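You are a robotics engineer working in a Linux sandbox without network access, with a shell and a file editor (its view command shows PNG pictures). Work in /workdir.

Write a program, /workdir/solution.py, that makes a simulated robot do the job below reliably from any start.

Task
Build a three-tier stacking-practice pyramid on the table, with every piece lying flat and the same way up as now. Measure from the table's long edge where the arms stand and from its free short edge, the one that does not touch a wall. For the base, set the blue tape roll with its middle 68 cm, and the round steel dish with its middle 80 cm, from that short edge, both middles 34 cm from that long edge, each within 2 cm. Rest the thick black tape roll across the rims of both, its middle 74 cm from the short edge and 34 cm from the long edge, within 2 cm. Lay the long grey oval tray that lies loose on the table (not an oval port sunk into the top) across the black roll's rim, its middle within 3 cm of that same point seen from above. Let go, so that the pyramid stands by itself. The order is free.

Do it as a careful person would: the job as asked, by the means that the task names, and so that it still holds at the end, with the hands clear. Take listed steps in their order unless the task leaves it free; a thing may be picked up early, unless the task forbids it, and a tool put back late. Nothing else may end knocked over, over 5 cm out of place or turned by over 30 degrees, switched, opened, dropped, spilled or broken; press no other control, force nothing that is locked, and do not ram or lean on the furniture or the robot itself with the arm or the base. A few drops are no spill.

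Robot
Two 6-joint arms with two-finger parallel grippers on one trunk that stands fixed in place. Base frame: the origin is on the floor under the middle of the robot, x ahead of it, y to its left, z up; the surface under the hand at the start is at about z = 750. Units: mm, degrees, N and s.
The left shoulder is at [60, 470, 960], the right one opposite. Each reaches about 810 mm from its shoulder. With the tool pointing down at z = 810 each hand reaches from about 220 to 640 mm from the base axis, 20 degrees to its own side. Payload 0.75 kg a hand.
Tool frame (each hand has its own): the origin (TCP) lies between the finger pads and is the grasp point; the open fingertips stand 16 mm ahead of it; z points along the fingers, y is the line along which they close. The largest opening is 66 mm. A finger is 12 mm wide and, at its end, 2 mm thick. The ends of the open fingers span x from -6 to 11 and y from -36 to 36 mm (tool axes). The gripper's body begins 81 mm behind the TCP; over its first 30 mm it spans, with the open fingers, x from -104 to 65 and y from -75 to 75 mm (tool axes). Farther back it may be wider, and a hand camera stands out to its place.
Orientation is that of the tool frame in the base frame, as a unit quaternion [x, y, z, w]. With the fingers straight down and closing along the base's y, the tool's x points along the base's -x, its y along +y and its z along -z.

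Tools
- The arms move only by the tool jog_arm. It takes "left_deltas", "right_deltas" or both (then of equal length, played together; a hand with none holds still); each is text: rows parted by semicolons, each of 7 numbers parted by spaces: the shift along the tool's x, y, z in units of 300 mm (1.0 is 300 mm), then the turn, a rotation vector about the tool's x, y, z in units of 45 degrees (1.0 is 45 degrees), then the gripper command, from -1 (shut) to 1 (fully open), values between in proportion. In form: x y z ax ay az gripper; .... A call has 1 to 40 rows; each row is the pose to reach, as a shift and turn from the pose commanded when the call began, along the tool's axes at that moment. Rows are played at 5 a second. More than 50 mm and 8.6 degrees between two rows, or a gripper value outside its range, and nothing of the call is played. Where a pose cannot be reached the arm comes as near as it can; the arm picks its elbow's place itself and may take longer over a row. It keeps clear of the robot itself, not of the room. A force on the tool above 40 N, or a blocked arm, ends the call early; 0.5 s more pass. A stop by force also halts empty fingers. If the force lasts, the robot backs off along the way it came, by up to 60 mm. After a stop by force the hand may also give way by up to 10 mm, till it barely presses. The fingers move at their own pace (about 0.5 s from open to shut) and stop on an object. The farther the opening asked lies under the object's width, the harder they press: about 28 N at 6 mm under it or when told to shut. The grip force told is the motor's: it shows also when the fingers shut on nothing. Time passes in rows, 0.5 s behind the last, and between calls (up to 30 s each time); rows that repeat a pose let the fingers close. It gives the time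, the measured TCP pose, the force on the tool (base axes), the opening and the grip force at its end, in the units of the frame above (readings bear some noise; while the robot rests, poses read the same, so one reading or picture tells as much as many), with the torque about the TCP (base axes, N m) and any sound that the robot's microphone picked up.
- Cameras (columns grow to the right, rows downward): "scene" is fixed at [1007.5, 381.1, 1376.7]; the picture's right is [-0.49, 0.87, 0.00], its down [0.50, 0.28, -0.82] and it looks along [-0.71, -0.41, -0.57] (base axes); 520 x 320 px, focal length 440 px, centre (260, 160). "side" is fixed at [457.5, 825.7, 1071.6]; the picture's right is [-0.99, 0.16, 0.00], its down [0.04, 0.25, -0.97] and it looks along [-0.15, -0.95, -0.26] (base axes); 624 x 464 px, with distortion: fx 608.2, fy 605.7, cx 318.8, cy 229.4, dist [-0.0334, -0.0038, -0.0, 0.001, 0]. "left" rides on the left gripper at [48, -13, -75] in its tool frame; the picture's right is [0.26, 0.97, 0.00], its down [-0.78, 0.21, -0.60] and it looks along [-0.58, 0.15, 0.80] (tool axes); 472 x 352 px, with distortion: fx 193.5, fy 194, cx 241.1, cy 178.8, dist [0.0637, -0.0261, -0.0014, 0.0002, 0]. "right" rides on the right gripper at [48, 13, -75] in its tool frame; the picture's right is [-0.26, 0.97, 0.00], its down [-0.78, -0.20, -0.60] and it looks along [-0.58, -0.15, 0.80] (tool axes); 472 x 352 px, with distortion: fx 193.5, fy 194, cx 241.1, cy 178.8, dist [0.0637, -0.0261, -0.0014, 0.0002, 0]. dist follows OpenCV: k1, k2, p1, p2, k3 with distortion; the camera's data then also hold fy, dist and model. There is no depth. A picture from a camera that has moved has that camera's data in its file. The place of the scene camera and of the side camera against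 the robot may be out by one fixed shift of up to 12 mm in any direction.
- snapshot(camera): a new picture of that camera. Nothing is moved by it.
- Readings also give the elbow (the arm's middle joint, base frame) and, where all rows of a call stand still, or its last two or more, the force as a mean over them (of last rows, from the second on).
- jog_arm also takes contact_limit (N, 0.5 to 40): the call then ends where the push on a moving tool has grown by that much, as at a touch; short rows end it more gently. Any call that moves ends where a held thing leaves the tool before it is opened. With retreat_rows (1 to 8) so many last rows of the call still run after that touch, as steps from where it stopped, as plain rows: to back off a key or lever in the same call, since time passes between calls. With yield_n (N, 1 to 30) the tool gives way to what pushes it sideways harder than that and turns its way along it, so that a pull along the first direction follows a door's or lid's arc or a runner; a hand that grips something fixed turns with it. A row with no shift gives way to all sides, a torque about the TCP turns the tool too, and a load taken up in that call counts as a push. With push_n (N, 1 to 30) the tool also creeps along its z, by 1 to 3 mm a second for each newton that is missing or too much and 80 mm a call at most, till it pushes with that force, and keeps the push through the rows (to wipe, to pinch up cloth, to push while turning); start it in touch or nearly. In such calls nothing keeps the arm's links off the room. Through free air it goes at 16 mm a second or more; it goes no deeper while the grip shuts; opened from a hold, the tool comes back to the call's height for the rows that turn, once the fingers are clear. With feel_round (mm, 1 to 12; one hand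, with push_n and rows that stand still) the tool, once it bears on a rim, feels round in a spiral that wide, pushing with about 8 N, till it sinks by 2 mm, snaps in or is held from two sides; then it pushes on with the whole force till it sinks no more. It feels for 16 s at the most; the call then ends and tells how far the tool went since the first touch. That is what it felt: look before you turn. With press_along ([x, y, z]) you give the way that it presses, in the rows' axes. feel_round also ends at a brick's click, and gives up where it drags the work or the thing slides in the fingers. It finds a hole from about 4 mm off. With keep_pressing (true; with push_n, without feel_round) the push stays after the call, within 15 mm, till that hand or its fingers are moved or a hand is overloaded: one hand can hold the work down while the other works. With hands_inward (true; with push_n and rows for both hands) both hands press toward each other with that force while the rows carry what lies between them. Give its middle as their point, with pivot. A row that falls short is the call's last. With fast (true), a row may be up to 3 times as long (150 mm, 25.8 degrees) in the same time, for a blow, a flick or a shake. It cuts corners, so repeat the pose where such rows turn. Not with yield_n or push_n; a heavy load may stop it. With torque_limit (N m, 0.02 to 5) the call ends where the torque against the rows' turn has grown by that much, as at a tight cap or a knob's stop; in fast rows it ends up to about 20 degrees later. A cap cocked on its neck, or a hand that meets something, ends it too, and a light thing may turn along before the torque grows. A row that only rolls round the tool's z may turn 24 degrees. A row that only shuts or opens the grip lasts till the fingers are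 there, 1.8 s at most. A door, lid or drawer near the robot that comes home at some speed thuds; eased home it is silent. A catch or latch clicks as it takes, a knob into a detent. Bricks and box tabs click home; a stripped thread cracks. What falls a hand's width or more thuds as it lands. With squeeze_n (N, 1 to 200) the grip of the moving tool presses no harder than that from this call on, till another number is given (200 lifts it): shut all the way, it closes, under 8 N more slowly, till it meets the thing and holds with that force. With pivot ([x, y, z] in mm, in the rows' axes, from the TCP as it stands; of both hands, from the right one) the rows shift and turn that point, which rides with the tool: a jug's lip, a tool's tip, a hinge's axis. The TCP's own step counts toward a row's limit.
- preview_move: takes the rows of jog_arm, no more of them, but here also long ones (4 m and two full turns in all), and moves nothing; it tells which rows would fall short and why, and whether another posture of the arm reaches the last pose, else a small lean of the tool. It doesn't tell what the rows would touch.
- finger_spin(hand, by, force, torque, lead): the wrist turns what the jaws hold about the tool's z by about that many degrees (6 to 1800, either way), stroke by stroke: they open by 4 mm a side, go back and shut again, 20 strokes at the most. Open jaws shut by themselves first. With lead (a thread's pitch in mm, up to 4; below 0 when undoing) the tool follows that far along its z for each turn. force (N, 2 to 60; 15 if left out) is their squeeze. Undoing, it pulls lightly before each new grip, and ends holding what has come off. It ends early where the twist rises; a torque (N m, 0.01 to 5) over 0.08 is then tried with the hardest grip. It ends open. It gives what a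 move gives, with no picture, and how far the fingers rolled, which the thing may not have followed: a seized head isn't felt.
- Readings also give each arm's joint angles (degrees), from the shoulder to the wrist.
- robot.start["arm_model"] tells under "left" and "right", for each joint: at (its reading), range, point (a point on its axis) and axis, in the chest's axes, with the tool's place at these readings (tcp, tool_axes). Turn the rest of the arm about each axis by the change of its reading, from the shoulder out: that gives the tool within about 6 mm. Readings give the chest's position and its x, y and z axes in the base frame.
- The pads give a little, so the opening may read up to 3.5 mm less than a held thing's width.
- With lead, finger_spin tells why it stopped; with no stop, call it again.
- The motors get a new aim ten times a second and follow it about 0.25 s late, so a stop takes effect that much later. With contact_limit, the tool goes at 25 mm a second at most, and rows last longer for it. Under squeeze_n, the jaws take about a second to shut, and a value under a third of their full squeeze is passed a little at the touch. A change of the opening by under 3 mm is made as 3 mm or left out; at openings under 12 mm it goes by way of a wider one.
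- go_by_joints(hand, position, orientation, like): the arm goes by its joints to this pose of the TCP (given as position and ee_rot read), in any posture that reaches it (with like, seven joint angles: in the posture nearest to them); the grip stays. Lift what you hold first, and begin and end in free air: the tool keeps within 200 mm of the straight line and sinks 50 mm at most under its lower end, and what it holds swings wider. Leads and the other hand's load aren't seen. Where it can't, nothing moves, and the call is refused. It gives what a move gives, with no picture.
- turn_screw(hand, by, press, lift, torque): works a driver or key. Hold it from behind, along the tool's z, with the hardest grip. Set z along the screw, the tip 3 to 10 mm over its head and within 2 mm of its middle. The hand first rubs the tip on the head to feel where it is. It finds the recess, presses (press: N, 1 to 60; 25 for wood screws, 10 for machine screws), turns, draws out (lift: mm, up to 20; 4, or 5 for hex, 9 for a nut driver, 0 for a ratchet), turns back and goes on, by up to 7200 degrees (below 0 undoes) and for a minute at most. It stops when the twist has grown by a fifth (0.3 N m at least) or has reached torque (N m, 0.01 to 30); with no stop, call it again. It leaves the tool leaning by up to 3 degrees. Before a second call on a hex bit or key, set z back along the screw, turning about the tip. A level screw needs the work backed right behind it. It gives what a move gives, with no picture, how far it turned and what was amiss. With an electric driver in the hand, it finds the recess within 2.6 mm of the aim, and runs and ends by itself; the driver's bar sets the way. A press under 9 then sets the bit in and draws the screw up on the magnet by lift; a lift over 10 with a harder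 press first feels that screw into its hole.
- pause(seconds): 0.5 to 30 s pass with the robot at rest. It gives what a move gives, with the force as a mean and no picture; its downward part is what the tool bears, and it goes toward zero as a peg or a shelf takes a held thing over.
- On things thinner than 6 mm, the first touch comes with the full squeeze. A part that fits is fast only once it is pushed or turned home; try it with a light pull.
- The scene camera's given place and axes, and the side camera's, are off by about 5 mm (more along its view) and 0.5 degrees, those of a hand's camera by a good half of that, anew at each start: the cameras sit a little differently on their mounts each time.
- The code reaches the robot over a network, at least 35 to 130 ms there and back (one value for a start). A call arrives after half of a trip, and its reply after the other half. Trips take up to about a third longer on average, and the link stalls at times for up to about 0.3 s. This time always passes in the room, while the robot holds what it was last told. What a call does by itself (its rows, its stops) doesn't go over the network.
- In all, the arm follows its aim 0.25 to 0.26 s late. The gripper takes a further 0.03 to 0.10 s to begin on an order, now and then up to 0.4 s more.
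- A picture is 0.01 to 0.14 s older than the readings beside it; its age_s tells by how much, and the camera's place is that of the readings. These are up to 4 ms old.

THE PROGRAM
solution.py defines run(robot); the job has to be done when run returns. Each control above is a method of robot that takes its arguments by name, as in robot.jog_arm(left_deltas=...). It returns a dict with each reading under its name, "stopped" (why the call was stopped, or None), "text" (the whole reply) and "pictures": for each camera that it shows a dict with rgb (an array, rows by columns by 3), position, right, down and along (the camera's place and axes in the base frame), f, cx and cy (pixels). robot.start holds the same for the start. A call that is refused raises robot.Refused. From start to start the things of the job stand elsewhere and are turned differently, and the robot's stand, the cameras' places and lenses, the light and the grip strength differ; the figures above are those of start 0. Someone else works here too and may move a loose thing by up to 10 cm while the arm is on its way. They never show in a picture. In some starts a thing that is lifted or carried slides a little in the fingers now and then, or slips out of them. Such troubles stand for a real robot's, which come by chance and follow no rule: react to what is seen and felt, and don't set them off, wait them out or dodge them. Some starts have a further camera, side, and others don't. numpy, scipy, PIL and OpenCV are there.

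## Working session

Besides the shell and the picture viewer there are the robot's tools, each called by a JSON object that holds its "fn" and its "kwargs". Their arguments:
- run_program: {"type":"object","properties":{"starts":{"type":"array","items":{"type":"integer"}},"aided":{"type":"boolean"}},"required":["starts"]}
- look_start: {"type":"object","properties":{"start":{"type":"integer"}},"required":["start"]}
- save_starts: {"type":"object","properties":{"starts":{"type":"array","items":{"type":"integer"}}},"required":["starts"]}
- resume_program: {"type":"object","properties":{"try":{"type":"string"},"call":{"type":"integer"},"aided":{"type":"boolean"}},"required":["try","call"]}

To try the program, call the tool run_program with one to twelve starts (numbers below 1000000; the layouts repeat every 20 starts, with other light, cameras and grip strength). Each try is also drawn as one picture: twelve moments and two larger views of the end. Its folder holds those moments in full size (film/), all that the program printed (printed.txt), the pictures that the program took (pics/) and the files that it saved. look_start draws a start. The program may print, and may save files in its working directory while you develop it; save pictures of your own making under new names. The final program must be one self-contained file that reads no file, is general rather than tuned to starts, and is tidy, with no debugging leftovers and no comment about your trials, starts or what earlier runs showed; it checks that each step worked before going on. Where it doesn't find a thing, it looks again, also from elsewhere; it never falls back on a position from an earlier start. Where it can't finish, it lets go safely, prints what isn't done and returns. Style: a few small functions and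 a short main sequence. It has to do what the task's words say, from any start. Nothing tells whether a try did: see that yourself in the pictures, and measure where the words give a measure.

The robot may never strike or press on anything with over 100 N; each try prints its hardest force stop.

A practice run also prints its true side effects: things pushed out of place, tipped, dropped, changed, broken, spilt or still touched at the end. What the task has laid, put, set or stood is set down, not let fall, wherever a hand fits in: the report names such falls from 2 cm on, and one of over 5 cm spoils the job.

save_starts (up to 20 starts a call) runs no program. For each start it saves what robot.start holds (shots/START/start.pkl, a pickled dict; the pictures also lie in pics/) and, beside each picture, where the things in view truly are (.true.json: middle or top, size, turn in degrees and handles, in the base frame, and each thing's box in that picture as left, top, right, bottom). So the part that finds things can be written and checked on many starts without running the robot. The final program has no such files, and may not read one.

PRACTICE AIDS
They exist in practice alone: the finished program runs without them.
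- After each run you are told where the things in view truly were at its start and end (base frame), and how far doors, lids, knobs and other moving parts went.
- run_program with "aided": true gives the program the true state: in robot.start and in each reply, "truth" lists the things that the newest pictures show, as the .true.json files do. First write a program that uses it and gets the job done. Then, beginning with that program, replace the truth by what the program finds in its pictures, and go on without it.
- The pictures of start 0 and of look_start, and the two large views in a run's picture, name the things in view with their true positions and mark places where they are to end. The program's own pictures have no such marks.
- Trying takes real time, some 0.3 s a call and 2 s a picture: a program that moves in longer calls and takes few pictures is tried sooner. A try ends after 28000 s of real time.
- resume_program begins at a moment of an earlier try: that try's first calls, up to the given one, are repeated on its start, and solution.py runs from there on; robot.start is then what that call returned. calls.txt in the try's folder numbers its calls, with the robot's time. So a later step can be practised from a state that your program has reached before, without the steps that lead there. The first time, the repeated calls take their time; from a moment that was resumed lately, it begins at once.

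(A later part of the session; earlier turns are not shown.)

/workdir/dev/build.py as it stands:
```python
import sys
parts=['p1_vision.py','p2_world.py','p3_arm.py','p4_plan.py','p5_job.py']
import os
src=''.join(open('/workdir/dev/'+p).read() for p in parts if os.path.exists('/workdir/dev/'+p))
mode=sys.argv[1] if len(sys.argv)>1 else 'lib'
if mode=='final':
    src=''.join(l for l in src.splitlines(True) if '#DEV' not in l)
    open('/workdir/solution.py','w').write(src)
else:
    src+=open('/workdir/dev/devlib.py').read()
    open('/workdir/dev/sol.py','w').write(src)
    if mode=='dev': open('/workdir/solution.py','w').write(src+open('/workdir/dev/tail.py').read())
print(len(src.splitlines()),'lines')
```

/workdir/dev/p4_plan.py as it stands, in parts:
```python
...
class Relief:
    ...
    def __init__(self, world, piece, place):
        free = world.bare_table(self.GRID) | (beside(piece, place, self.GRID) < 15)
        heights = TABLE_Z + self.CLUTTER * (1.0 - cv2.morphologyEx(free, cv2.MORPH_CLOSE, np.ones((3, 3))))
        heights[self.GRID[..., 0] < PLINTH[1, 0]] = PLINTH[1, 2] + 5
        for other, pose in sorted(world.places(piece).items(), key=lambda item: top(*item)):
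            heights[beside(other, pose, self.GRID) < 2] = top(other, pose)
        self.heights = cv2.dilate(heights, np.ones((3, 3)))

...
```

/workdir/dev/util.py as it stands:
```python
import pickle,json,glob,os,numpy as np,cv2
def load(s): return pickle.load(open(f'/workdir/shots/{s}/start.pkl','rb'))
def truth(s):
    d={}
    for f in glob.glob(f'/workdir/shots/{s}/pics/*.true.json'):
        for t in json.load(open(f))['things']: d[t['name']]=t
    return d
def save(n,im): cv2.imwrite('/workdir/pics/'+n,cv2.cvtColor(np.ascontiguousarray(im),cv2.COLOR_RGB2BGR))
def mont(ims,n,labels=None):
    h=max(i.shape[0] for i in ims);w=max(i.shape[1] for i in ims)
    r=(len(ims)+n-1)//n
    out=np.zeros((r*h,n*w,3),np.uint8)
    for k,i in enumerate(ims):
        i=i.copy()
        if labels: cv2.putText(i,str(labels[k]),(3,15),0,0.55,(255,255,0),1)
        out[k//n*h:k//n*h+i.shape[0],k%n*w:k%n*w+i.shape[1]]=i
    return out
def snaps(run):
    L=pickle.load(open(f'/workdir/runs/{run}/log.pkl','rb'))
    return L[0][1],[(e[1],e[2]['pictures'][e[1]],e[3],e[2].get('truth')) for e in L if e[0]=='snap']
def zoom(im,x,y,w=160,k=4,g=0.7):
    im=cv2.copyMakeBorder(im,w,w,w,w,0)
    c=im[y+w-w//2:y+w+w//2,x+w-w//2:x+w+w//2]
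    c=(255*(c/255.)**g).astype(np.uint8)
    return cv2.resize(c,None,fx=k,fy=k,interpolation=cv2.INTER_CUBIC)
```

```bash
cd /workdir/dev; cat > slips.py <<'E'
import pickle,glob,numpy as np,re,sys
N={'masking tape':'blue','duct tape':'black','steel parts dish':'dish','left cable port cover':'tray'}
for f in sorted(glob.glob('/workdir/runs/%s/log.pkl'%(sys.argv[1] if len(sys.argv)>1 else '0*'))):
    s,l=pickle.load(open(f,'rb'))
    held={}
    for i,e in enumerate(l):
        n,kw,r=e[:3]
        if n!='jog_arm': continue
        side='left' if 'left_deltas' in kw else 'right'
        g=float(kw[side+'_deltas'].split()[-1]); o=r[side+'_opening']
        if g<-.99:
            if side not in held and o>.7: held[side]=(i,np.array(r[side+'_position']),r['time'],o)
            elif side in held and (o<.7 or r['stopped']):
                j,p,t,o0=held.pop(side)
                print(f.split('/')[-2],i+1,side,'o %.1f->%.1f'%(o0,o),'dt %.1f'%(r['time']-t),'moved',np.round(np.array(r[side+'_position'])-p),(r['stopped'] or '')[:50],[x for x in r['text'].split('\n') if 'sound' in x or 'hear' in x])
        else: held.pop(side,None)
E
python slips.py; grep -v '  go' ../runs/013_start201/notes.txt | sed -n '6,60p' | cut -c1-170
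```

```text
[28] state oval  [-169 -282  -73] t0 d[ 0 -1  0] | black [-147 -101  -26] t1 d[-2 -1 -1] | steel [ -60 -239    0] t0 d[ 0 -1  0] | blue  [-72  -8   0] t0 d[-2 -1  1]
[28] plan blue tape roll left cost 0 tilt 0 at [-42.5 -20.4] turn -0 r [467.8 505.5] to [438.4 113.1 750. ]
[36] new body blue tape roll [421.5  45.1 750.1] tilt 0.0 flat score 0.79 least 0.72 sur 3
[38] state oval  [-168 -282  -73] t0 d[ 1 -1  0] | black [-146 -101  -26] t1 d[-1 -1 -1] | steel [ -59 -239    0] t1 d[ 1 -1  0] | blue  [-16 -68   0] t0 d[-1  0  1]
[38] plan blue tape roll left cost 4 tilt 0 at [-7.4 46.6] turn -15 r [517.8 492. ] to [437.4 112.9 750. ]
[45] at grasp [ 0.  -0.1 -1. ] [ 0.2 -0.1 -0.3]
[46] shut 17.7 [ 0.3  0.4 -0.5] [ 0.2  0.1 -0.3] [-5.3, 4.6, 5.3]
[48] load 0.91 75 [-4.   1.6 -6.9] [ 0.6  5.8 -0.9] tilt 6.1 17.4 d[-1 -1  1]
[50] carried at 37
[52] load 0.93 81 [-0.6 -1.2 -1. ] [-1.8  0.8 -0.5] tilt 2.0 17.4 d[-2 -1  0]
[61] state oval  [-168 -283  -73] t0 d[ 1 -2  0] | black [-145 -102  -26] t0 d[ 0 -2 -1] | steel [ -59 -239    0] t1 d[ 1 -1  0] | blue  [ 1 -1  0] t0 d[-1  0  1]
[61] plan steel dish right cost 3 tilt 14 at [  4.  -49.1] turn -0 r [327.3 513.1] to [436.8  -6.4 750. ]
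[68] at grasp [-0.2 -1.7 -0.6] [0.1 0.1 0. ]
[69] shut 3.8 [-0.4 -0.9 -0.5] [-0. -0.  0.] [-6.6, -3.8, 7.8]
[71] load 1.00 54 [  1.8  -4.7 -11.3] [-10.2  -2.   -0.8] tilt 10.8 2.0 d[ 1 -1  0]
[73] carried at 76
[74] carried at 76
[75] carried at 76
[77] load 0.93 51 [-0.4 -0.4 -0.1] [-0.3  0.8  0.3] tilt 1.2 2.0 d[-1 -2  2]
[85] state oval  [-168 -282  -73] t0 d[ 1 -1  0] | black [-145 -101  -26] t0 d[ 0 -1 -1] | blue  [ 1 -1  0] t0 d[-1  0  0] | steel [3 2 1] t0 d[-1  0  0]
[85] plan black tape roll left cost 9 tilt 0 at [-17.2  45. ] turn -0 r [520.2 522.4] to [436.9  52.5 775. ]
[93] at grasp [0.5 0.3 0.8] [ 0.3  0.3 -0.2]
[94] shut 18.8 [1.4 0.8 1.7] [0.3 0.3 0.1] [3.5, -6.9, 7.4]
[95] STOPPED stopped in row 5 (left hand): the held thing left the tool; the commanded pose is now the measured one [1.9, -5.4, 1.3]
[99] new body black tape roll [285.3 -48.5 749.9] tilt 0.1 flat score 0.75 least 0.65 sur 4
[101] state oval  [-166 -282  -73] t0 d[ 3 -1  1] | blue  [ 3 -1  0] t0 d[1 0 0] | steel [4 2 0] t1 d[ 0  0 -1] | black [-149 -101  -25] t0 d[ 2 -1  0]
[101] plan black tape roll left cost 8 tilt 0 at [-40.   26.8] turn -0 r [524.2 516.2] to [435.  53. 775.]
[109] at grasp [-1.4  0.2  0.8] [-0.1  0.2  0.2]
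[110] shut 18.3 [-0.9 -0.2  2.1] [0.1 0.1 0.3] [0.6, -3.3, 7.3]
[111] STOPPED stopped in row 4 (left hand): the held thing left the tool; the commanded pose is now the measured one [2.5, -7.9, 1.6]
[115] new body black tape roll [281.1 -42.4 749.9] tilt 0.0 flat score 1.00 least 0.65 sur 3
[118] state oval  [-165 -283  -73] t0 d[ 4 -2  1] | blue  [ 3 -2  0] t0 d[ 2 -1  0] | steel [5 1 0] t1 d[ 1 -1 -1] | black [-153  -96  -25] t0 d[ 3 -2  0]
[118] plan black tape roll left cost 7 tilt 0 at [ 4. 48.] turn 15 r [515.9 520.4] to [433.7  53.8 775. ]
[125] at grasp [ 1.  -0.7  1.3] [ 0.2 -0.1 -0.2]
[126] shut 17.7 [1.4 1.  3. ] [-0.2  0.3 -0.1] [-5.0, 9.5, 5.1]
[129] load 1.00 44 [ 1.  -0.  -1.3] [-2.6  2.5  1.7] tilt 3.6 17.4 d[ 2 -4 -1]
[131] carried at 57
[133] carried at 77
[135] load 0.94 47 [ 1.4  2.7 -3. ] [ 2.7 -1.4  0.4] tilt 3.2 17.4 d[ 3 -2  0]
[143] state oval  [-164 -283  -73] t0 d[ 5 -2  1] | blue  [ 4 -2  0] t0 d[ 2 -1  0] | steel [6 1 0] t1 d[ 2 -1 -1] | black [1 0 0] t0 d[ 2 -1  0]
[143] plan oval tray right cost 51 tilt 20 at [ 1.  26.2] turn -60 r [300.4 568.9] to [433.   53.8 823. ]
[150] at grasp [ 0.2 -0.2 -1. ] [0.  0.5 0. ]
[151] shut 2.9 [-0.5 -0.8 -1.2] [0.1 0.4 0.5] [-10.0, -7.7, 7.9]
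[153] load 1.00 34 [ 1.8 -1.6  7. ] [-5.4 -1.4  0.6] tilt 4.6 1.4 d[ 2 -5 10]
[154] carried at 48
[156] carried at 105
[157] carried at 105
[158] carried at 105
[160] load 0.95 38 [ -2.5   7.3 -10.1] [13.6  1.2 -1.6] tilt 13.5 1.4 d[ 2 -2  1]
[176] state blue  [ 2 -2  0] t0 d[ 1 -1  0] | steel [5 1 1] t0 d[ 1 -1  0] | black [ 0 -1 -1] t0 d[ 1 -2  0] | oval  [-1  0  0] t1 d[ 1 -2  1]Traceback (most recent call last):
  File "/workdir/dev/slips.py", line 4, in <module>
    s,l=pickle.load(open(f,'rb'))
    ^^^
ValueError: too many values to unpack (expected 2)
```

```bash
cd /workdir/dev; python slips.py '00[4-9]*'; python slips.py '01*'
```

```text
005_start2 63 right o 3.5->0.0 dt 4.4 moved [-1.  2. 61.] stopped in row 2 (right hand): the held thing left []
006_start12 38 left o 17.4->0.0 dt 1.9 moved [-7.  7. 26.] stopped in row 3 (left hand): the held thing left  []
006_start12 90 right o 4.8->0.0 dt 2.0 moved [-4. -4. 29.] stopped in row 3 (right hand): the held thing left []
006_start12 135 left o 19.4->0.0 dt 6.2 moved [181.   1.  88.] stopped in row 8 (left hand): the held thing left  []
009_start16 37 left o 16.6->0.0 dt 1.9 moved [-2.  1. 43.] stopped in row 4 (left hand): the held thing left  []
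009_start16 95 left o 18.5->0.0 dt 2.2 moved [-0. -0. 43.] stopped in row 4 (left hand): the held thing left  []
009_start18 85 left o 19.2->0.0 dt 5.5 moved [128.  28.  54.] stopped in row 7 (left hand): the held thing left  []
010_start41 94 left o 17.4->0.0 dt 2.0 moved [-1.  1. 39.] stopped in row 4 (left hand): the held thing left  []
013_start200 92 left o 18.9->0.0 dt 7.7 moved [111. -53.  61.] stopped in row 5 (left hand): the held thing left  []
013_start201 95 left o 18.8->0.0 dt 2.6 moved [-1. -2. 45.] stopped in row 5 (left hand): the held thing left  []
013_start201 111 left o 18.3->0.0 dt 2.0 moved [-3.  0. 41.] stopped in row 4 (left hand): the held thing left  []
013_start3117 89 right o 18.7->0.0 dt 7.0 moved [123.  43.  57.] stopped in row 6 (right hand): the held thing left []
```

```bash
cd /workdir/dev; export OMP_NUM_THREADS=1; cat t_plan.py; python t_plan.py > /tmp/plan_a.txt 2>&1; sed -i 's/heights\[self.GRID\[..., 0\] < PLINTH\[1, 0\]\] = PLINTH\[1, 2\] + 5/heights[self.GRID[..., 0] < PLINTH[1, 0] + 5] = PLINTH[1, 2] + 5/' p4_plan.py; python build.py lib; python t_plan.py > /tmp/plan_b.txt 2>&1; diff /tmp/plan_a.txt /tmp/plan_b.txt | cut -c1-260; wc -l /tmp/plan_a.txt
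```

```text
from util import *
import sol,sys,time
from sol import *
NAME={BLUE:'masking tape',BLACK:'duct tape',DISH:'steel parts dish',TRAY:'left cable port cover'}
class R: pass
rng=np.random.default_rng(int(sys.argv[1]) if len(sys.argv)>1 else 0)
for s in range(20):
    S=load(s);T=truth(s);r=R();r.start=S;w=World(r)
    x0,y0=T['left table side']['top'][0]-400,T['left table side']['top'][1]+740
    w.corner=w.frame(pose_of([x0,y0,750]),0,0);b=T['screw practice block']['centre']
    w.bare_table=lambda P:np.uint8((P[...,0]>x0+5)&~((abs(P[...,0]-b[0])<46)&(abs(P[...,1]-b[1])<88)))
    for pc in PIECES:
        t=T[NAME[pc]];w.bodies[pc]=w.frame(pose_of([*t['centre'][:2],750])@turn('z',t['yaw'] if pc.half else 0),0,0)
    if len(sys.argv)>1:
        pc=PIECES[rng.integers(4)]
        for k in range(100):
            P=pose_of([*rng.normal(0,60,2),0])@w.place(pc)@turn('z',rng.normal(0,20));h=carry(P,hull_points(pc))
            if h[:,0].min()>max(175,x0) and not any(overlap(pc,P,o,Q,3) for o,Q in w.places(pc).items()) and w.bare_table(h).all():break
        w.bodies[pc]=w.frame(P,0,0)
    sol.NOTES.clear()
    t0=time.time()
    for k in range(10):
        if all(in_place(w,p) for p in PIECES):break
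        try:p=next_plan(w,[])
        except Mishap as e: print('FAIL',e);break
        w.bodies[p.piece]=w.frame(w.at(p.spot),0,0)
    print(s,'steps',k,'time %.1f'%(time.time()-t0),' | '.join(n[9:14]+' '+' '.join(n.split(' at ')[0].split()[-5:]).replace('cost ','c').replace('tilt ','t') for n in sol.NOTES))

for a in w.arms:
    for o in (0,40,220):
        for P in pose_of([0,o*np.sign(a.shoulder[1]),0])@SITE_POSTS[a.side]: print(a.side,o,a.solve(P),a.stretch(P[None]))
for sh in ((0, 0, 0), (-50, -40, 0), (60, 50, 0)):
    for P in CORNER_POSTS: print(w.arms[0].solve(pose_of(sh)@P),w.arms[0].stretch((pose_of(sh)@P)[None]))
print(w.arms[0].limits)
1104 lines
1,2c1,2
< 0 steps 4 time 0.6 blue  left c12 t0 | steel right c4 t14 | black left c36 t20 | oval  right c52 t30
< 1 steps 4 time 0.8 blue  left c0 t0 | steel right c4 t14 | black left c7 t0 | oval  right c55 t30
---
> 0 steps 4 time 0.7 blue  left c12 t0 | steel right c4 t14 | black left c36 t20 | oval  right c52 t30
> 1 steps 4 time 0.7 blue  left c0 t0 | steel right c4 t14 | black left c7 t0 | oval  right c55 t30
4,5c4,5
< 3 steps 4 time 0.7 blue  left c12 t0 | steel right c4 t14 | black left c36 t20 | oval  left c45 t20
< 4 steps 4 time 0.7 blue  left c12 t0 | steel right c4 t14 | black left c37 t20 | oval  right c52 t30
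---
> 3 steps 4 time 0.6 blue  left c12 t0 | steel right c4 t14 | black left c36 t20 | oval  left c51 t11
> 4 steps 4 time 0.6 blue  left c12 t0 | steel right c4 t14 | black left c37 t20 | oval  right c52 t30
9,10c9,10
< 8 steps 4 time 0.6 blue  left c13 t0 | steel right c4 t14 | black left c36 t20 | oval  right c51 t30
< 9 steps 4 time 0.6 blue  left c15 t0 | steel right c30 t14 | black left c37 t20 | oval  right c92 t40
---
> 8 steps 4 time 0.7 blue  left c13 t0 | steel right c4 t14 | black left c36 t20 | oval  right c51 t30
> 9 steps 4 time 0.7 blue  left c15 t0 | steel right c30 t14 | black left c37 t20 | oval  right c92 t40
15c15
< 14 steps 4 time 0.7 blue  left c0 t0 | steel right c15 t14 | black left c1 t0 | oval  left c47 t11
---
> 14 steps 4 time 0.7 blue  left c0 t0 | steel right c15 t14 | black left c1 t0 | oval  left c54 t30
17,19c17,19
< 16 steps 4 time 0.6 blue  left c12 t0 | steel right c4 t14 | black left c37 t20 | oval  right c51 t30
< 17 steps 4 time 0.5 blue  left c50 t30 | steel right c5 t14 | black right c44 t20 | oval  right c52 t30
< 18 steps 4 time 0.8 blue  left c0 t0 | steel right c15 t14 | black left c1 t0 | oval  right c76 t40
---
> 16 steps 4 time 0.6 blue  left c12 t0 | steel right c4 t14 | black left c37 t20 | oval  right c69 t11
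> 17 steps 4 time 0.6 blue  left c50 t30 | steel right c5 t14 | black right c44 t20 | oval  right c52 t30
> 18 steps 4 time 0.7 blue  left c0 t0 | steel right c15 t14 | black left c1 t0 | oval  right c76 t40
56 /tmp/plan_a.txt
```

```bash
cd /workdir/dev; python build.py dev
```

```text
1104 lines
```

{"fn": "run_program", "kwargs": {"starts": [2,12,16,18,41,200,201,3117,205,203], "aided": true}}

```text
start 2: the program ran to its end; ended at 222 s after 143 calls; force stops 0; side effects: none; picture: runs/014_start2/film.png
truly, at the start (base frame, mm): masking tape middle [295.0, 250.0, 762.0], turned 83.0 degrees; left table side top [600.0, 60.0, 750.0], turned -90.0 degrees; steel parts dish middle [532.0, -124.0, 762.0], turned -2.0 degrees; duct tape middle [262.0, 85.0, 774.0], turned -33.0 degrees; left cable port cover middle [235.0, -138.0, 761.0], turned -90.0 degrees; screw practice block middle [517.0, 400.0, 767.0], turned -90.0 degrees; right wing nut middle [400.0, 620.0, 771.0], turned -90.0 degrees
truly, at the end (base frame, mm): masking tape middle [544.0, 124.0, 762.0], turned 116.0 degrees; left table side top [600.0, 60.0, 750.0], turned -90.0 degrees; steel parts dish middle [546.0, 4.0, 762.0], turned -44.0 degrees; duct tape middle [543.0, 59.0, 799.0], turned -33.0 degrees; left cable port cover middle [543.0, 61.0, 834.0], turned -28.0 degrees; screw practice block middle [517.0, 400.0, 767.0], turned -90.0 degrees; right wing nut middle [400.0, 620.0, 771.0], turned -90.0 degrees; steel stud plate middle [400.0, 650.0, 762.0], turned -90.0 degrees; left wing nut middle [400.0, 680.0, 771.0], turned -90.0 degrees
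truly, parts that move: big cross-head screw turns from 0 (shut) to 1080 (open) degrees: 1080 at the start, 1080 to 1080 on the way, 1080 at the end; battery tester slider slides from 0 (shut) to 16 (open) mm: -0 at the start, -0 to -0 on the way, -0 at the end; slotted screw turns from 0 (shut) to 1080 (open) degrees: 1080 at the start, 1080 to 1080 on the way, 1080 at the end
Looking again: the fingers did not get round the steel dish.
The pyramid stands.
calls 143 cpu 11

start 12: the program ran to its end; ended at 280 s after 193 calls; force stops 0; side effects: none; picture: runs/014_start12/film.png
truly, at the start (base frame, mm): masking tape middle [341.0, 179.0, 762.0], turned 102.0 degrees; left table side top [550.0, 10.0, 750.0], turned -90.0 degrees; steel parts dish middle [376.0, -200.0, 762.0], turned -90.0 degrees; duct tape middle [274.0, -11.0, 774.0], turned -24.0 degrees; left cable port cover middle [254.0, -203.0, 761.0], turned -90.0 degrees; screw practice block middle [466.0, 350.0, 767.0], turned -90.0 degrees; big cross-head screw middle [466.0, 400.0, 788.0], turned to 1080.0 degrees (shut 0.0, open 1080.0)
truly, at the end (base frame, mm): masking tape middle [489.0, 70.0, 762.0], turned 89.0 degrees; left table side top [550.0, 10.0, 750.0], turned -90.0 degrees; steel parts dish middle [488.0, -47.0, 762.0], turned -83.0 degrees; duct tape middle [487.0, 11.0, 799.0], turned -4.0 degrees; left cable port cover middle [489.0, 12.0, 834.0], turned -149.0 degrees; big cross-head screw middle [466.0, 400.0, 788.0], turned to 1080.0 degrees (shut 0.0, open 1080.0); screw practice block middle [466.0, 350.0, 767.0], turned -90.0 degrees; right wing nut middle [350.0, 570.0, 771.0], turned -90.0 degrees; steel stud plate middle [350.0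, 600.0, 762.0], turned -90.0 degrees; left wing nut middle [350.0, 630.0, 771.0], turned -90.0 degrees; battery tester slider middle [525.0, 652.0, 778.0], slid to -0.0 (shut 0.0, open 16.0); battery tester middle [550.0, 620.0, 765.0], turned -90.0 degrees
truly, parts that move: big cross-head screw turns from 0 (shut) to 1080 (open) degrees: 1080 at the start, 1080 to 1080 on the way, 1080 at the end; battery tester slider slides from 0 (shut) to 16 (open) mm: -0 at the start, -0 to -0 on the way, -0 at the end; slotted screw turns from 0 (shut) to 1080 (open) degrees: 1080 at the start, 1080 to 1080 on the way, 1080 at the end
Looking again: the left arm was stopped in row 7 (left hand): the held thing left the tool; the commanded pose is now the measured one.
The pyramid stands.
calls 193 cpu 16

start 16: the program ran to its end; ended at 216 s after 142 calls; force stops 0; side effects: none; picture: runs/014_start16/film.png
truly, at the start (base frame, mm): masking tape middle [370.0, 249.0, 762.0], turned -90.0 degrees; left table side top [550.0, 10.0, 750.0], turned -90.0 degrees; steel parts dish middle [449.0, -60.0, 762.0], turned -102.0 degrees; duct tape middle [257.0, 86.0, 774.0], turned -143.0 degrees; left cable port cover middle [222.0, -155.0, 761.0], turned -90.0 degrees; slotted screw middle [520.0, 359.0, 787.0], turned to 1080.0 degrees (shut 0.0, open 1080.0); screw practice block middle [520.0, 409.0, 767.0], turned -90.0 degrees; right wing nut middle [350.0, 570.0, 771.0], turned -90.0 degrees
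truly, at the end (base frame, mm): masking tape middle [491.0, 72.0, 762.0], turned -60.0 degrees; left table side top [550.0, 10.0, 750.0], turned -90.0 degrees; steel parts dish middle [493.0, -44.0, 762.0], turned -100.0 degrees; duct tape middle [490.0, 12.0, 799.0], turned -137.0 degrees; left cable port cover middle [494.0, 8.0, 834.0], turned -153.0 degrees; slotted screw middle [520.0, 359.0, 787.0], turned to 1080.0 degrees (shut 0.0, open 1080.0); big cross-head screw middle [520.0, 459.0, 788.0], turned to 1080.0 degrees (shut 0.0, open 1080.0); screw practice block middle [520.0, 409.0, 767.0], turned -90.0 degrees; steel stud plate middle [350.0, 600.0, 762.0], turned -90.0 degrees; battery tester slider middle [525.0, 652.0, 778.0], slid to -0.0 (shut 0.0, open 16.0); battery tester middle [550.0, 620.0, 765.0], turned -90.0 degrees
truly, parts that move: slotted screw turns from 0 (shut) to 1080 (open) degrees: 1080 at the start, 1080 to 1080 on the way, 1080 at the end; big cross-head screw turns from 0 (shut) to 1080 (open) degrees: 1080 at the start, 1080 to 1080 on the way, 1080 at the end; battery tester slider slides from 0 (shut) to 16 (open) mm: -0 at the start, -0 to -0 on the way, -0 at the end; small cross-head screw turns from 0 (shut) to 1080 (open) degrees: 1080 at the start, 1080 to 1080 on the way, 1080 at the end; test box switch turns from -9 (shut) to 9 (open) degrees: -9 at the start, -9 to -9 on the way, -9 at the end; big cross-head screw shank slides from 0 (shut) to 3 (open) mm: 2.4 at the start, 2.4 to 2.4 on the way, 2.4 at the end
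Looking again: the blue tape roll is not where it was.
The pyramid stands.
calls 142 cpu 11

start 18: the program ran to its end; ended at 178 s after 125 calls; force stops 0; side effects: none; picture: runs/014_start18/film.png
truly, at the start (base frame, mm): masking tape middle [276.0, 260.0, 762.0], turned -92.0 degrees; left table side top [500.0, 110.0, 750.0], turned -90.0 degrees; steel parts dish middle [391.0, -81.0, 762.0], turned 84.0 degrees; duct tape middle [279.0, 65.0, 774.0], turned 99.0 degrees; left cable port cover middle [246.0, -203.0, 761.0], turned -90.0 degrees; big cross-head screw middle [470.0, 437.0, 788.0], turned to 1080.0 degrees (shut 0.0, open 1080.0); screw practice block middle [470.0, 387.0, 767.0], turned -90.0 degrees
truly, at the end (base frame, mm): masking tape middle [443.0, 172.0, 762.0], turned -93.0 degrees; left table side top [500.0, 110.0, 750.0], turned -90.0 degrees; steel parts dish middle [444.0, 49.0, 762.0], turned 71.0 degrees; duct tape middle [443.0, 111.0, 799.0], turned 98.0 degrees; left cable port cover middle [446.0, 112.0, 834.0], turned -136.0 degrees; small cross-head screw middle [470.0, 387.0, 787.0], turned to 1080.0 degrees (shut 0.0, open 1080.0); slotted screw middle [470.0, 337.0, 787.0], turned to 1080.0 degrees (shut 0.0, open 1080.0); screw practice block middle [470.0, 387.0, 767.0], turned -90.0 degrees; big cross-head screwdriver middle [395.0, -675.0, 760.0], turned -72.0 degrees; mains tester screwdriver middle [464.0, -669.0, 756.0], turned -61.0 degrees; steel stud plate middle [300.0, 700.0, 762.0], turned -90.0 degrees; tester flag label middle [455.0, -695.0, 754.0], turned to 4.0 degrees (shut 0.0, open 170.0)
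truly, parts that move: big cross-head screw turns from 0 (shut) to 1080 (open) degrees: 1080 at the start, 1080 to 1080 on the way, 1080 at the end; left tray link turns from 0 (shut) to 120 (open) degrees: 120 at the start, 120 to 120 on the way, 120 at the end; toolbox latch turns from 0 (shut) to 160 (open) degrees: 160 at the start, 160 to 160 on the way, 160 at the end; battery tester slider slides from 0 (shut) to 16 (open) mm: -0 at the start, -0 to -0 on the way, -0 at the end; small cross-head screw turns from 0 (shut) to 1080 (open) degrees: 1080 at the start, 1080 to 1080 on the way, 1080 at the end; slotted screw turns from 0 (shut) to 1080 (open) degrees: 1080 at the start, 1080 to 1080 on the way, 1080 at the end; test box switch turns from -9 (shut) to 9 (open) degrees: -9 at the start, -9 to -9 on the way, -9 at the end; tester flag label turns from 0 (shut) to 170 (open) degrees: 4 at the start, 4 to 4 on the way, 4 at the end
The pyramid stands.
calls 125 cpu 10

start 41: the program ran to its end; ended at 233 s after 154 calls; force stops 0; side effects: none; picture: runs/014_start41/film.png
truly, at the start (base frame, mm): masking tape middle [370.0, 113.0, 762.0], turned -80.0 degrees; left table side top [500.0, 60.0, 750.0], turned -90.0 degrees; steel parts dish middle [380.0, -238.0, 762.0], turned -90.0 degrees; duct tape middle [295.0, -40.0, 774.0], turned -94.0 degrees; left cable port cover middle [271.0, -221.0, 761.0], turned -90.0 degrees; screw practice block middle [470.0, 312.0, 767.0], turned -90.0 degrees
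truly, at the end (base frame, mm): masking tape middle [441.0, 118.0, 762.0], turned -79.0 degrees; left table side top [500.0, 60.0, 750.0], turned -90.0 degrees; steel parts dish middle [440.0, 1.0, 762.0], turned -121.0 degrees; duct tape middle [436.0, 61.0, 799.0], turned -64.0 degrees; left cable port cover middle [439.0, 58.0, 834.0], turned -137.0 degrees; screw practice block middle [470.0, 312.0, 767.0], turned -90.0 degrees; right wing nut middle [300.0, 620.0, 771.0], turned -90.0 degrees; steel stud plate middle [300.0, 650.0, 762.0], turned -90.0 degrees; left wing nut middle [300.0, 680.0, 771.0], turned -90.0 degrees; big cross-head screwdriver middle [395.0, -725.0, 760.0], turned -72.0 degrees; left tray link middle [658.0, -607.0, 851.0], turned to 120.0 degrees (shut 0.0, open 120.0); battery tester middle [500.0, 670.0, 765.0], turned -90.0 degrees; battery tester slider middle [475.0, 702.0, 778.0], slid to -0.0 (shut 0.0, open 16.0)
truly, parts that move: left tray link turns from 0 (shut) to 120 (open) degrees: 120 at the start, 120 to 120 on the way, 120 at the end; big cross-head screw turns from 0 (shut) to 1080 (open) degrees: 1080 at the start, 1080 to 1080 on the way, 1080 at the end; battery tester slider slides from 0 (shut) to 16 (open) mm: -0 at the start, -0 to -0 on the way, -0 at the end; test box switch turns from -9 (shut) to 9 (open) degrees: -9 at the start, -9 to -9 on the way, -9 at the end; slotted screw turns from 0 (shut) to 1080 (open) degrees: 1080 at the start, 1080 to 1080 on the way, 1080 at the end; small cross-head screw turns from 0 (shut) to 1080 (open) degrees: 1080 at the start, 1080 to 1080 on the way, 1080 at the end
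Looking again: the fingers did not get round the steel dish.
Looking again: the left arm was stopped in row 6 (left hand): the held thing left the tool; the commanded pose is now the measured one.
The pyramid stands.
calls 154 cpu 13

start 200: the program ran to its end; ended at 192 s after 127 calls; force stops 0; side effects: none; picture: runs/014_start200/film.png
truly, at the start (base frame, mm): masking tape middle [402.0, 287.0, 762.0], turned -90.0 degrees; left table side top [550.0, 10.0, 750.0], turned -90.0 degrees; steel parts dish middle [479.0, -198.0, 762.0], turned -14.0 degrees; duct tape middle [328.0, 92.0, 774.0], turned 47.0 degrees; left cable port cover middle [227.0, -246.0, 761.0], turned -90.0 degrees; screw practice block middle [520.0, 406.0, 767.0], turned -90.0 degrees
truly, at the end (base frame, mm): masking tape middle [494.0, 72.0, 762.0], turned -92.0 degrees; left table side top [550.0, 10.0, 750.0], turned -90.0 degrees; steel parts dish middle [492.0, -44.0, 762.0], turned -5.0 degrees; duct tape middle [494.0, 10.0, 799.0], turned 47.0 degrees; left cable port cover middle [488.0, 15.0, 834.0], turned -147.0 degrees; right wing nut middle [350.0, 570.0, 771.0], turned -90.0 degrees; screw practice block middle [520.0, 406.0, 767.0], turned -90.0 degrees; steel stud plate middle [350.0, 600.0, 762.0], turned -90.0 degrees; left wing nut middle [350.0, 630.0, 771.0], turned -90.0 degrees; battery tester slider middle [525.0, 652.0, 778.0], slid to -0.0 (shut 0.0, open 16.0); battery tester middle [550.0, 620.0, 765.0], turned -90.0 degrees
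truly, parts that move: big cross-head screw turns from 0 (shut) to 1080 (open) degrees: 1080 at the start, 1080 to 1080 on the way, 1080 at the end; battery tester slider slides from 0 (shut) to 16 (open) mm: -0 at the start, -0 to -0 on the way, -0 at the end; test box switch turns from -9 (shut) to 9 (open) degrees: -9 at the start, -9 to -9 on the way, -9 at the end; slotted screw turns from 0 (shut) to 1080 (open) degrees: 1080 at the start, 1080 to 1080 on the way, 1080 at the end; small cross-head screw turns from 0 (shut) to 1080 (open) degrees: 1080 at the start, 1080 to 1080 on the way, 1080 at the end
The pyramid stands.
calls 127 cpu 10

start 201: the program ran to its end; ended at 187 s after 121 calls; force stops 0; side effects: none; picture: runs/014_start201/film.png
truly, at the start (base frame, mm): masking tape middle [370.0, 113.0, 762.0], turned -80.0 degrees; left table side top [500.0, 60.0, 750.0], turned -90.0 degrees; steel parts dish middle [380.0, -238.0, 762.0], turned -90.0 degrees; duct tape middle [295.0, -40.0, 774.0], turned -94.0 degrees; left cable port cover middle [271.0, -221.0, 761.0], turned -90.0 degrees; screw practice block middle [470.0, 312.0, 767.0], turned -90.0 degrees
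truly, at the end (base frame, mm): masking tape middle [445.0, 118.0, 762.0], turned -81.0 degrees; left table side top [500.0, 60.0, 750.0], turned -90.0 degrees; steel parts dish middle [446.0, 0.0, 762.0], turned -93.0 degrees; duct tape middle [441.0, 60.0, 799.0], turned -91.0 degrees; left cable port cover middle [442.0, 60.0, 834.0], turned -138.0 degrees; screw practice block middle [470.0, 312.0, 767.0], turned -90.0 degrees; right wing nut middle [300.0, 620.0, 771.0], turned -90.0 degrees; steel stud plate middle [300.0, 650.0, 762.0], turned -90.0 degrees; left wing nut middle [300.0, 680.0, 771.0], turned -90.0 degrees; battery tester middle [500.0, 670.0, 765.0], turned -90.0 degrees; battery tester slider middle [475.0, 702.0, 778.0], slid to -0.0 (shut 0.0, open 16.0)
truly, parts that move: left tray link turns from 0 (shut) to 120 (open) degrees: 120 at the start, 120 to 120 on the way, 120 at the end; big cross-head screw turns from 0 (shut) to 1080 (open) degrees: 1080 at the start, 1080 to 1080 on the way, 1080 at the end; battery tester slider slides from 0 (shut) to 16 (open) mm: -0 at the start, -0 to -0 on the way, -0 at the end; test box switch turns from -9 (shut) to 9 (open) degrees: -9 at the start, -9 to -9 on the way, -9 at the end; slotted screw turns from 0 (shut) to 1080 (open) degrees: 1080 at the start, 1080 to 1080 on the way, 1080 at the end
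The pyramid stands.
calls 121 cpu 10

start 3117: the program ran to its end; ended at 207 s after 145 calls; force stops 0; side effects: none; picture: runs/014_start3117/film.png
truly, at the start (base frame, mm): masking tape middle [373.0, 154.0, 762.0], turned -13.0 degrees; left table side top [600.0, -40.0, 750.0], turned -90.0 degrees; steel parts dish middle [425.0, -250.0, 762.0], turned -90.0 degrees; duct tape middle [368.0, -106.0, 774.0], turned -116.0 degrees; left cable port cover middle [230.0, -268.0, 761.0], turned -90.0 degrees; screw practice block middle [515.0, 300.0, 767.0], turned -90.0 degrees
truly, at the end (base frame, mm): masking tape middle [537.0, 20.0, 762.0], turned 11.0 degrees; left table side top [600.0, -40.0, 750.0], turned -90.0 degrees; steel parts dish middle [540.0, -101.0, 762.0], turned -87.0 degrees; duct tape middle [542.0, -39.0, 799.0], turned -114.0 degrees; left cable port cover middle [542.0, -43.0, 834.0], turned -153.0 degrees; right wing nut middle [400.0, 520.0, 771.0], turned -90.0 degrees; steel stud plate middle [400.0, 550.0, 762.0], turned -90.0 degrees; left wing nut middle [400.0, 580.0, 771.0], turned -90.0 degrees; screw practice block middle [515.0, 300.0, 767.0], turned -90.0 degrees; battery tester slider middle [575.0, 602.0, 778.0], slid to -0.0 (shut 0.0, open 16.0)
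truly, parts that move: big cross-head screw turns from 0 (shut) to 1080 (open) degrees: 1080 at the start, 1080 to 1080 on the way, 1080 at the end; battery tester slider slides from 0 (shut) to 16 (open) mm: -0 at the start, -0 to -0 on the way, -0 at the end; small cross-head screw turns from 0 (shut) to 1080 (open) degrees: 1080 at the start, 1080 to 1080 on the way, 1080 at the end; slotted screw turns from 0 (shut) to 1080 (open) degrees: 1080 at the start, 1080 to 1080 on the way, 1080 at the end
Looking again: the left arm was stopped in row 5 (left hand): the held thing left the tool; the commanded pose is now the measured one.
The pyramid stands.
calls 145 cpu 12

start 205: the program ran to its end; ended at 228 s after 152 calls; force stops 0; side effects: none; picture: runs/014_start205/film.png
truly, at the start (base frame, mm): masking tape middle [260.0, 240.0, 762.0], turned -90.0 degrees; left table side top [550.0, 60.0, 750.0], turned -90.0 degrees; steel parts dish middle [418.0, -134.0, 762.0], turned 75.0 degrees; duct tape middle [245.0, 51.0, 774.0], turned -107.0 degrees; left cable port cover middle [281.0, -208.0, 761.0], turned -90.0 degrees; screw practice block middle [410.0, 400.0, 767.0], turned -90.0 degrees; big cross-head screw middle [410.0, 450.0, 788.0], turned to 1080.0 degrees (shut 0.0, open 1080.0)
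truly, at the end (base frame, mm): masking tape middle [495.0, 121.0, 762.0], turned -89.0 degrees; left table side top [550.0, 60.0, 750.0], turned -90.0 degrees; steel parts dish middle [491.0, -1.0, 762.0], turned 64.0 degrees; duct tape middle [491.0, 64.0, 799.0], turned -64.0 degrees; left cable port cover middle [493.0, 58.0, 834.0], turned -150.0 degrees; screw practice block middle [410.0, 400.0, 767.0], turned -90.0 degrees; right wing nut middle [350.0, 620.0, 771.0], turned -90.0 degrees; steel stud plate middle [350.0, 650.0, 762.0], turned -90.0 degrees; left wing nut middle [350.0, 680.0, 771.0], turned -90.0 degrees
truly, parts that move: big cross-head screw turns from 0 (shut) to 1080 (open) degrees: 1080 at the start, 1080 to 1080 on the way, 1080 at the end; slotted screw turns from 0 (shut) to 1080 (open) degrees: 1080 at the start, 1080 to 1080 on the way, 1080 at the end; small cross-head screw turns from 0 (shut) to 1080 (open) degrees: 1080 at the start, 1080 to 1080 on the way, 1080 at the end; battery tester slider slides from 0 (shut) to 16 (open) mm: -0 at the start, -0 to -0 on the way, -0 at the end
Looking again: the blue tape roll is not where it was.
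Looking again: the fingers did not get round the oval tray.
The pyramid stands.
calls 152 cpu 12

start 203: the program ran to its end; ended at 228 s after 156 calls; force stops 0; side effects: none; picture: runs/014_start203/film.png
truly, at the start (base frame, mm): masking tape middle [385.0, 272.0, 762.0], turned -102.0 degrees; left table side top [550.0, 10.0, 750.0], turned -90.0 degrees; steel parts dish middle [430.0, -130.0, 762.0], turned -90.0 degrees; duct tape middle [331.0, 108.0, 774.0], turned -178.0 degrees; left cable port cover middle [219.0, -22.0, 761.0], turned -90.0 degrees; slotted screw middle [520.0, 370.0, 787.0], turned to 1080.0 degrees (shut 0.0, open 1080.0); small cross-head screw middle [520.0, 420.0, 787.0], turned to 1080.0 degrees (shut 0.0, open 1080.0); screw practice block middle [520.0, 420.0, 767.0], turned -90.0 degrees; big cross-head screw middle [520.0, 470.0, 788.0], turned to 1080.0 degrees (shut 0.0, open 1080.0); right wing nut middle [350.0, 570.0, 771.0], turned -90.0 degrees
truly, at the end (base frame, mm): masking tape middle [498.0, 75.0, 762.0], turned -101.0 degrees; left table side top [550.0, 10.0, 750.0], turned -90.0 degrees; steel parts dish middle [493.0, -47.0, 762.0], turned -116.0 degrees; duct tape middle [493.0, 12.0, 799.0], turned 165.0 degrees; left cable port cover middle [490.0, 11.0, 834.0], turned -16.0 degrees; slotted screw middle [520.0, 370.0, 787.0], turned to 1080.0 degrees (shut 0.0, open 1080.0); small cross-head screw middle [520.0, 420.0, 787.0], turned to 1080.0 degrees (shut 0.0, open 1080.0); big cross-head screw middle [520.0, 470.0, 788.0], turned to 1080.0 degrees (shut 0.0, open 1080.0); screw practice block middle [520.0, 420.0, 767.0], turned -90.0 degrees; steel stud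 plate middle [350.0, 600.0, 762.0], turned -90.0 degrees; battery tester slider middle [525.0, 652.0, 778.0], slid to -0.0 (shut 0.0, open 16.0); battery tester middle [550.0, 620.0, 765.0], turned -90.0 degrees
truly, parts that move: slotted screw turns from 0 (shut) to 1080 (open) degrees: 1080 at the start, 1080 to 1080 on the way, 1080 at the end; small cross-head screw turns from 0 (shut) to 1080 (open) degrees: 1080 at the start, 1080 to 1080 on the way, 1080 at the end; big cross-head screw turns from 0 (shut) to 1080 (open) degrees: 1080 at the start, 1080 to 1080 on the way, 1080 at the end; battery tester slider slides from 0 (shut) to 16 (open) mm: -0 at the start, -0 to -0 on the way, -0 at the end; test box switch turns from -9 (shut) to 9 (open) degrees: -9 at the start, -9 to -9 on the way, -9 at the end
Looking again: the right arm was stopped in row 3 (right hand): the held thing left the tool; the commanded pose is now the measured one.
Looking again: the fingers did not get round the oval tray.
The pyramid stands.
calls 156 cpu 13
```

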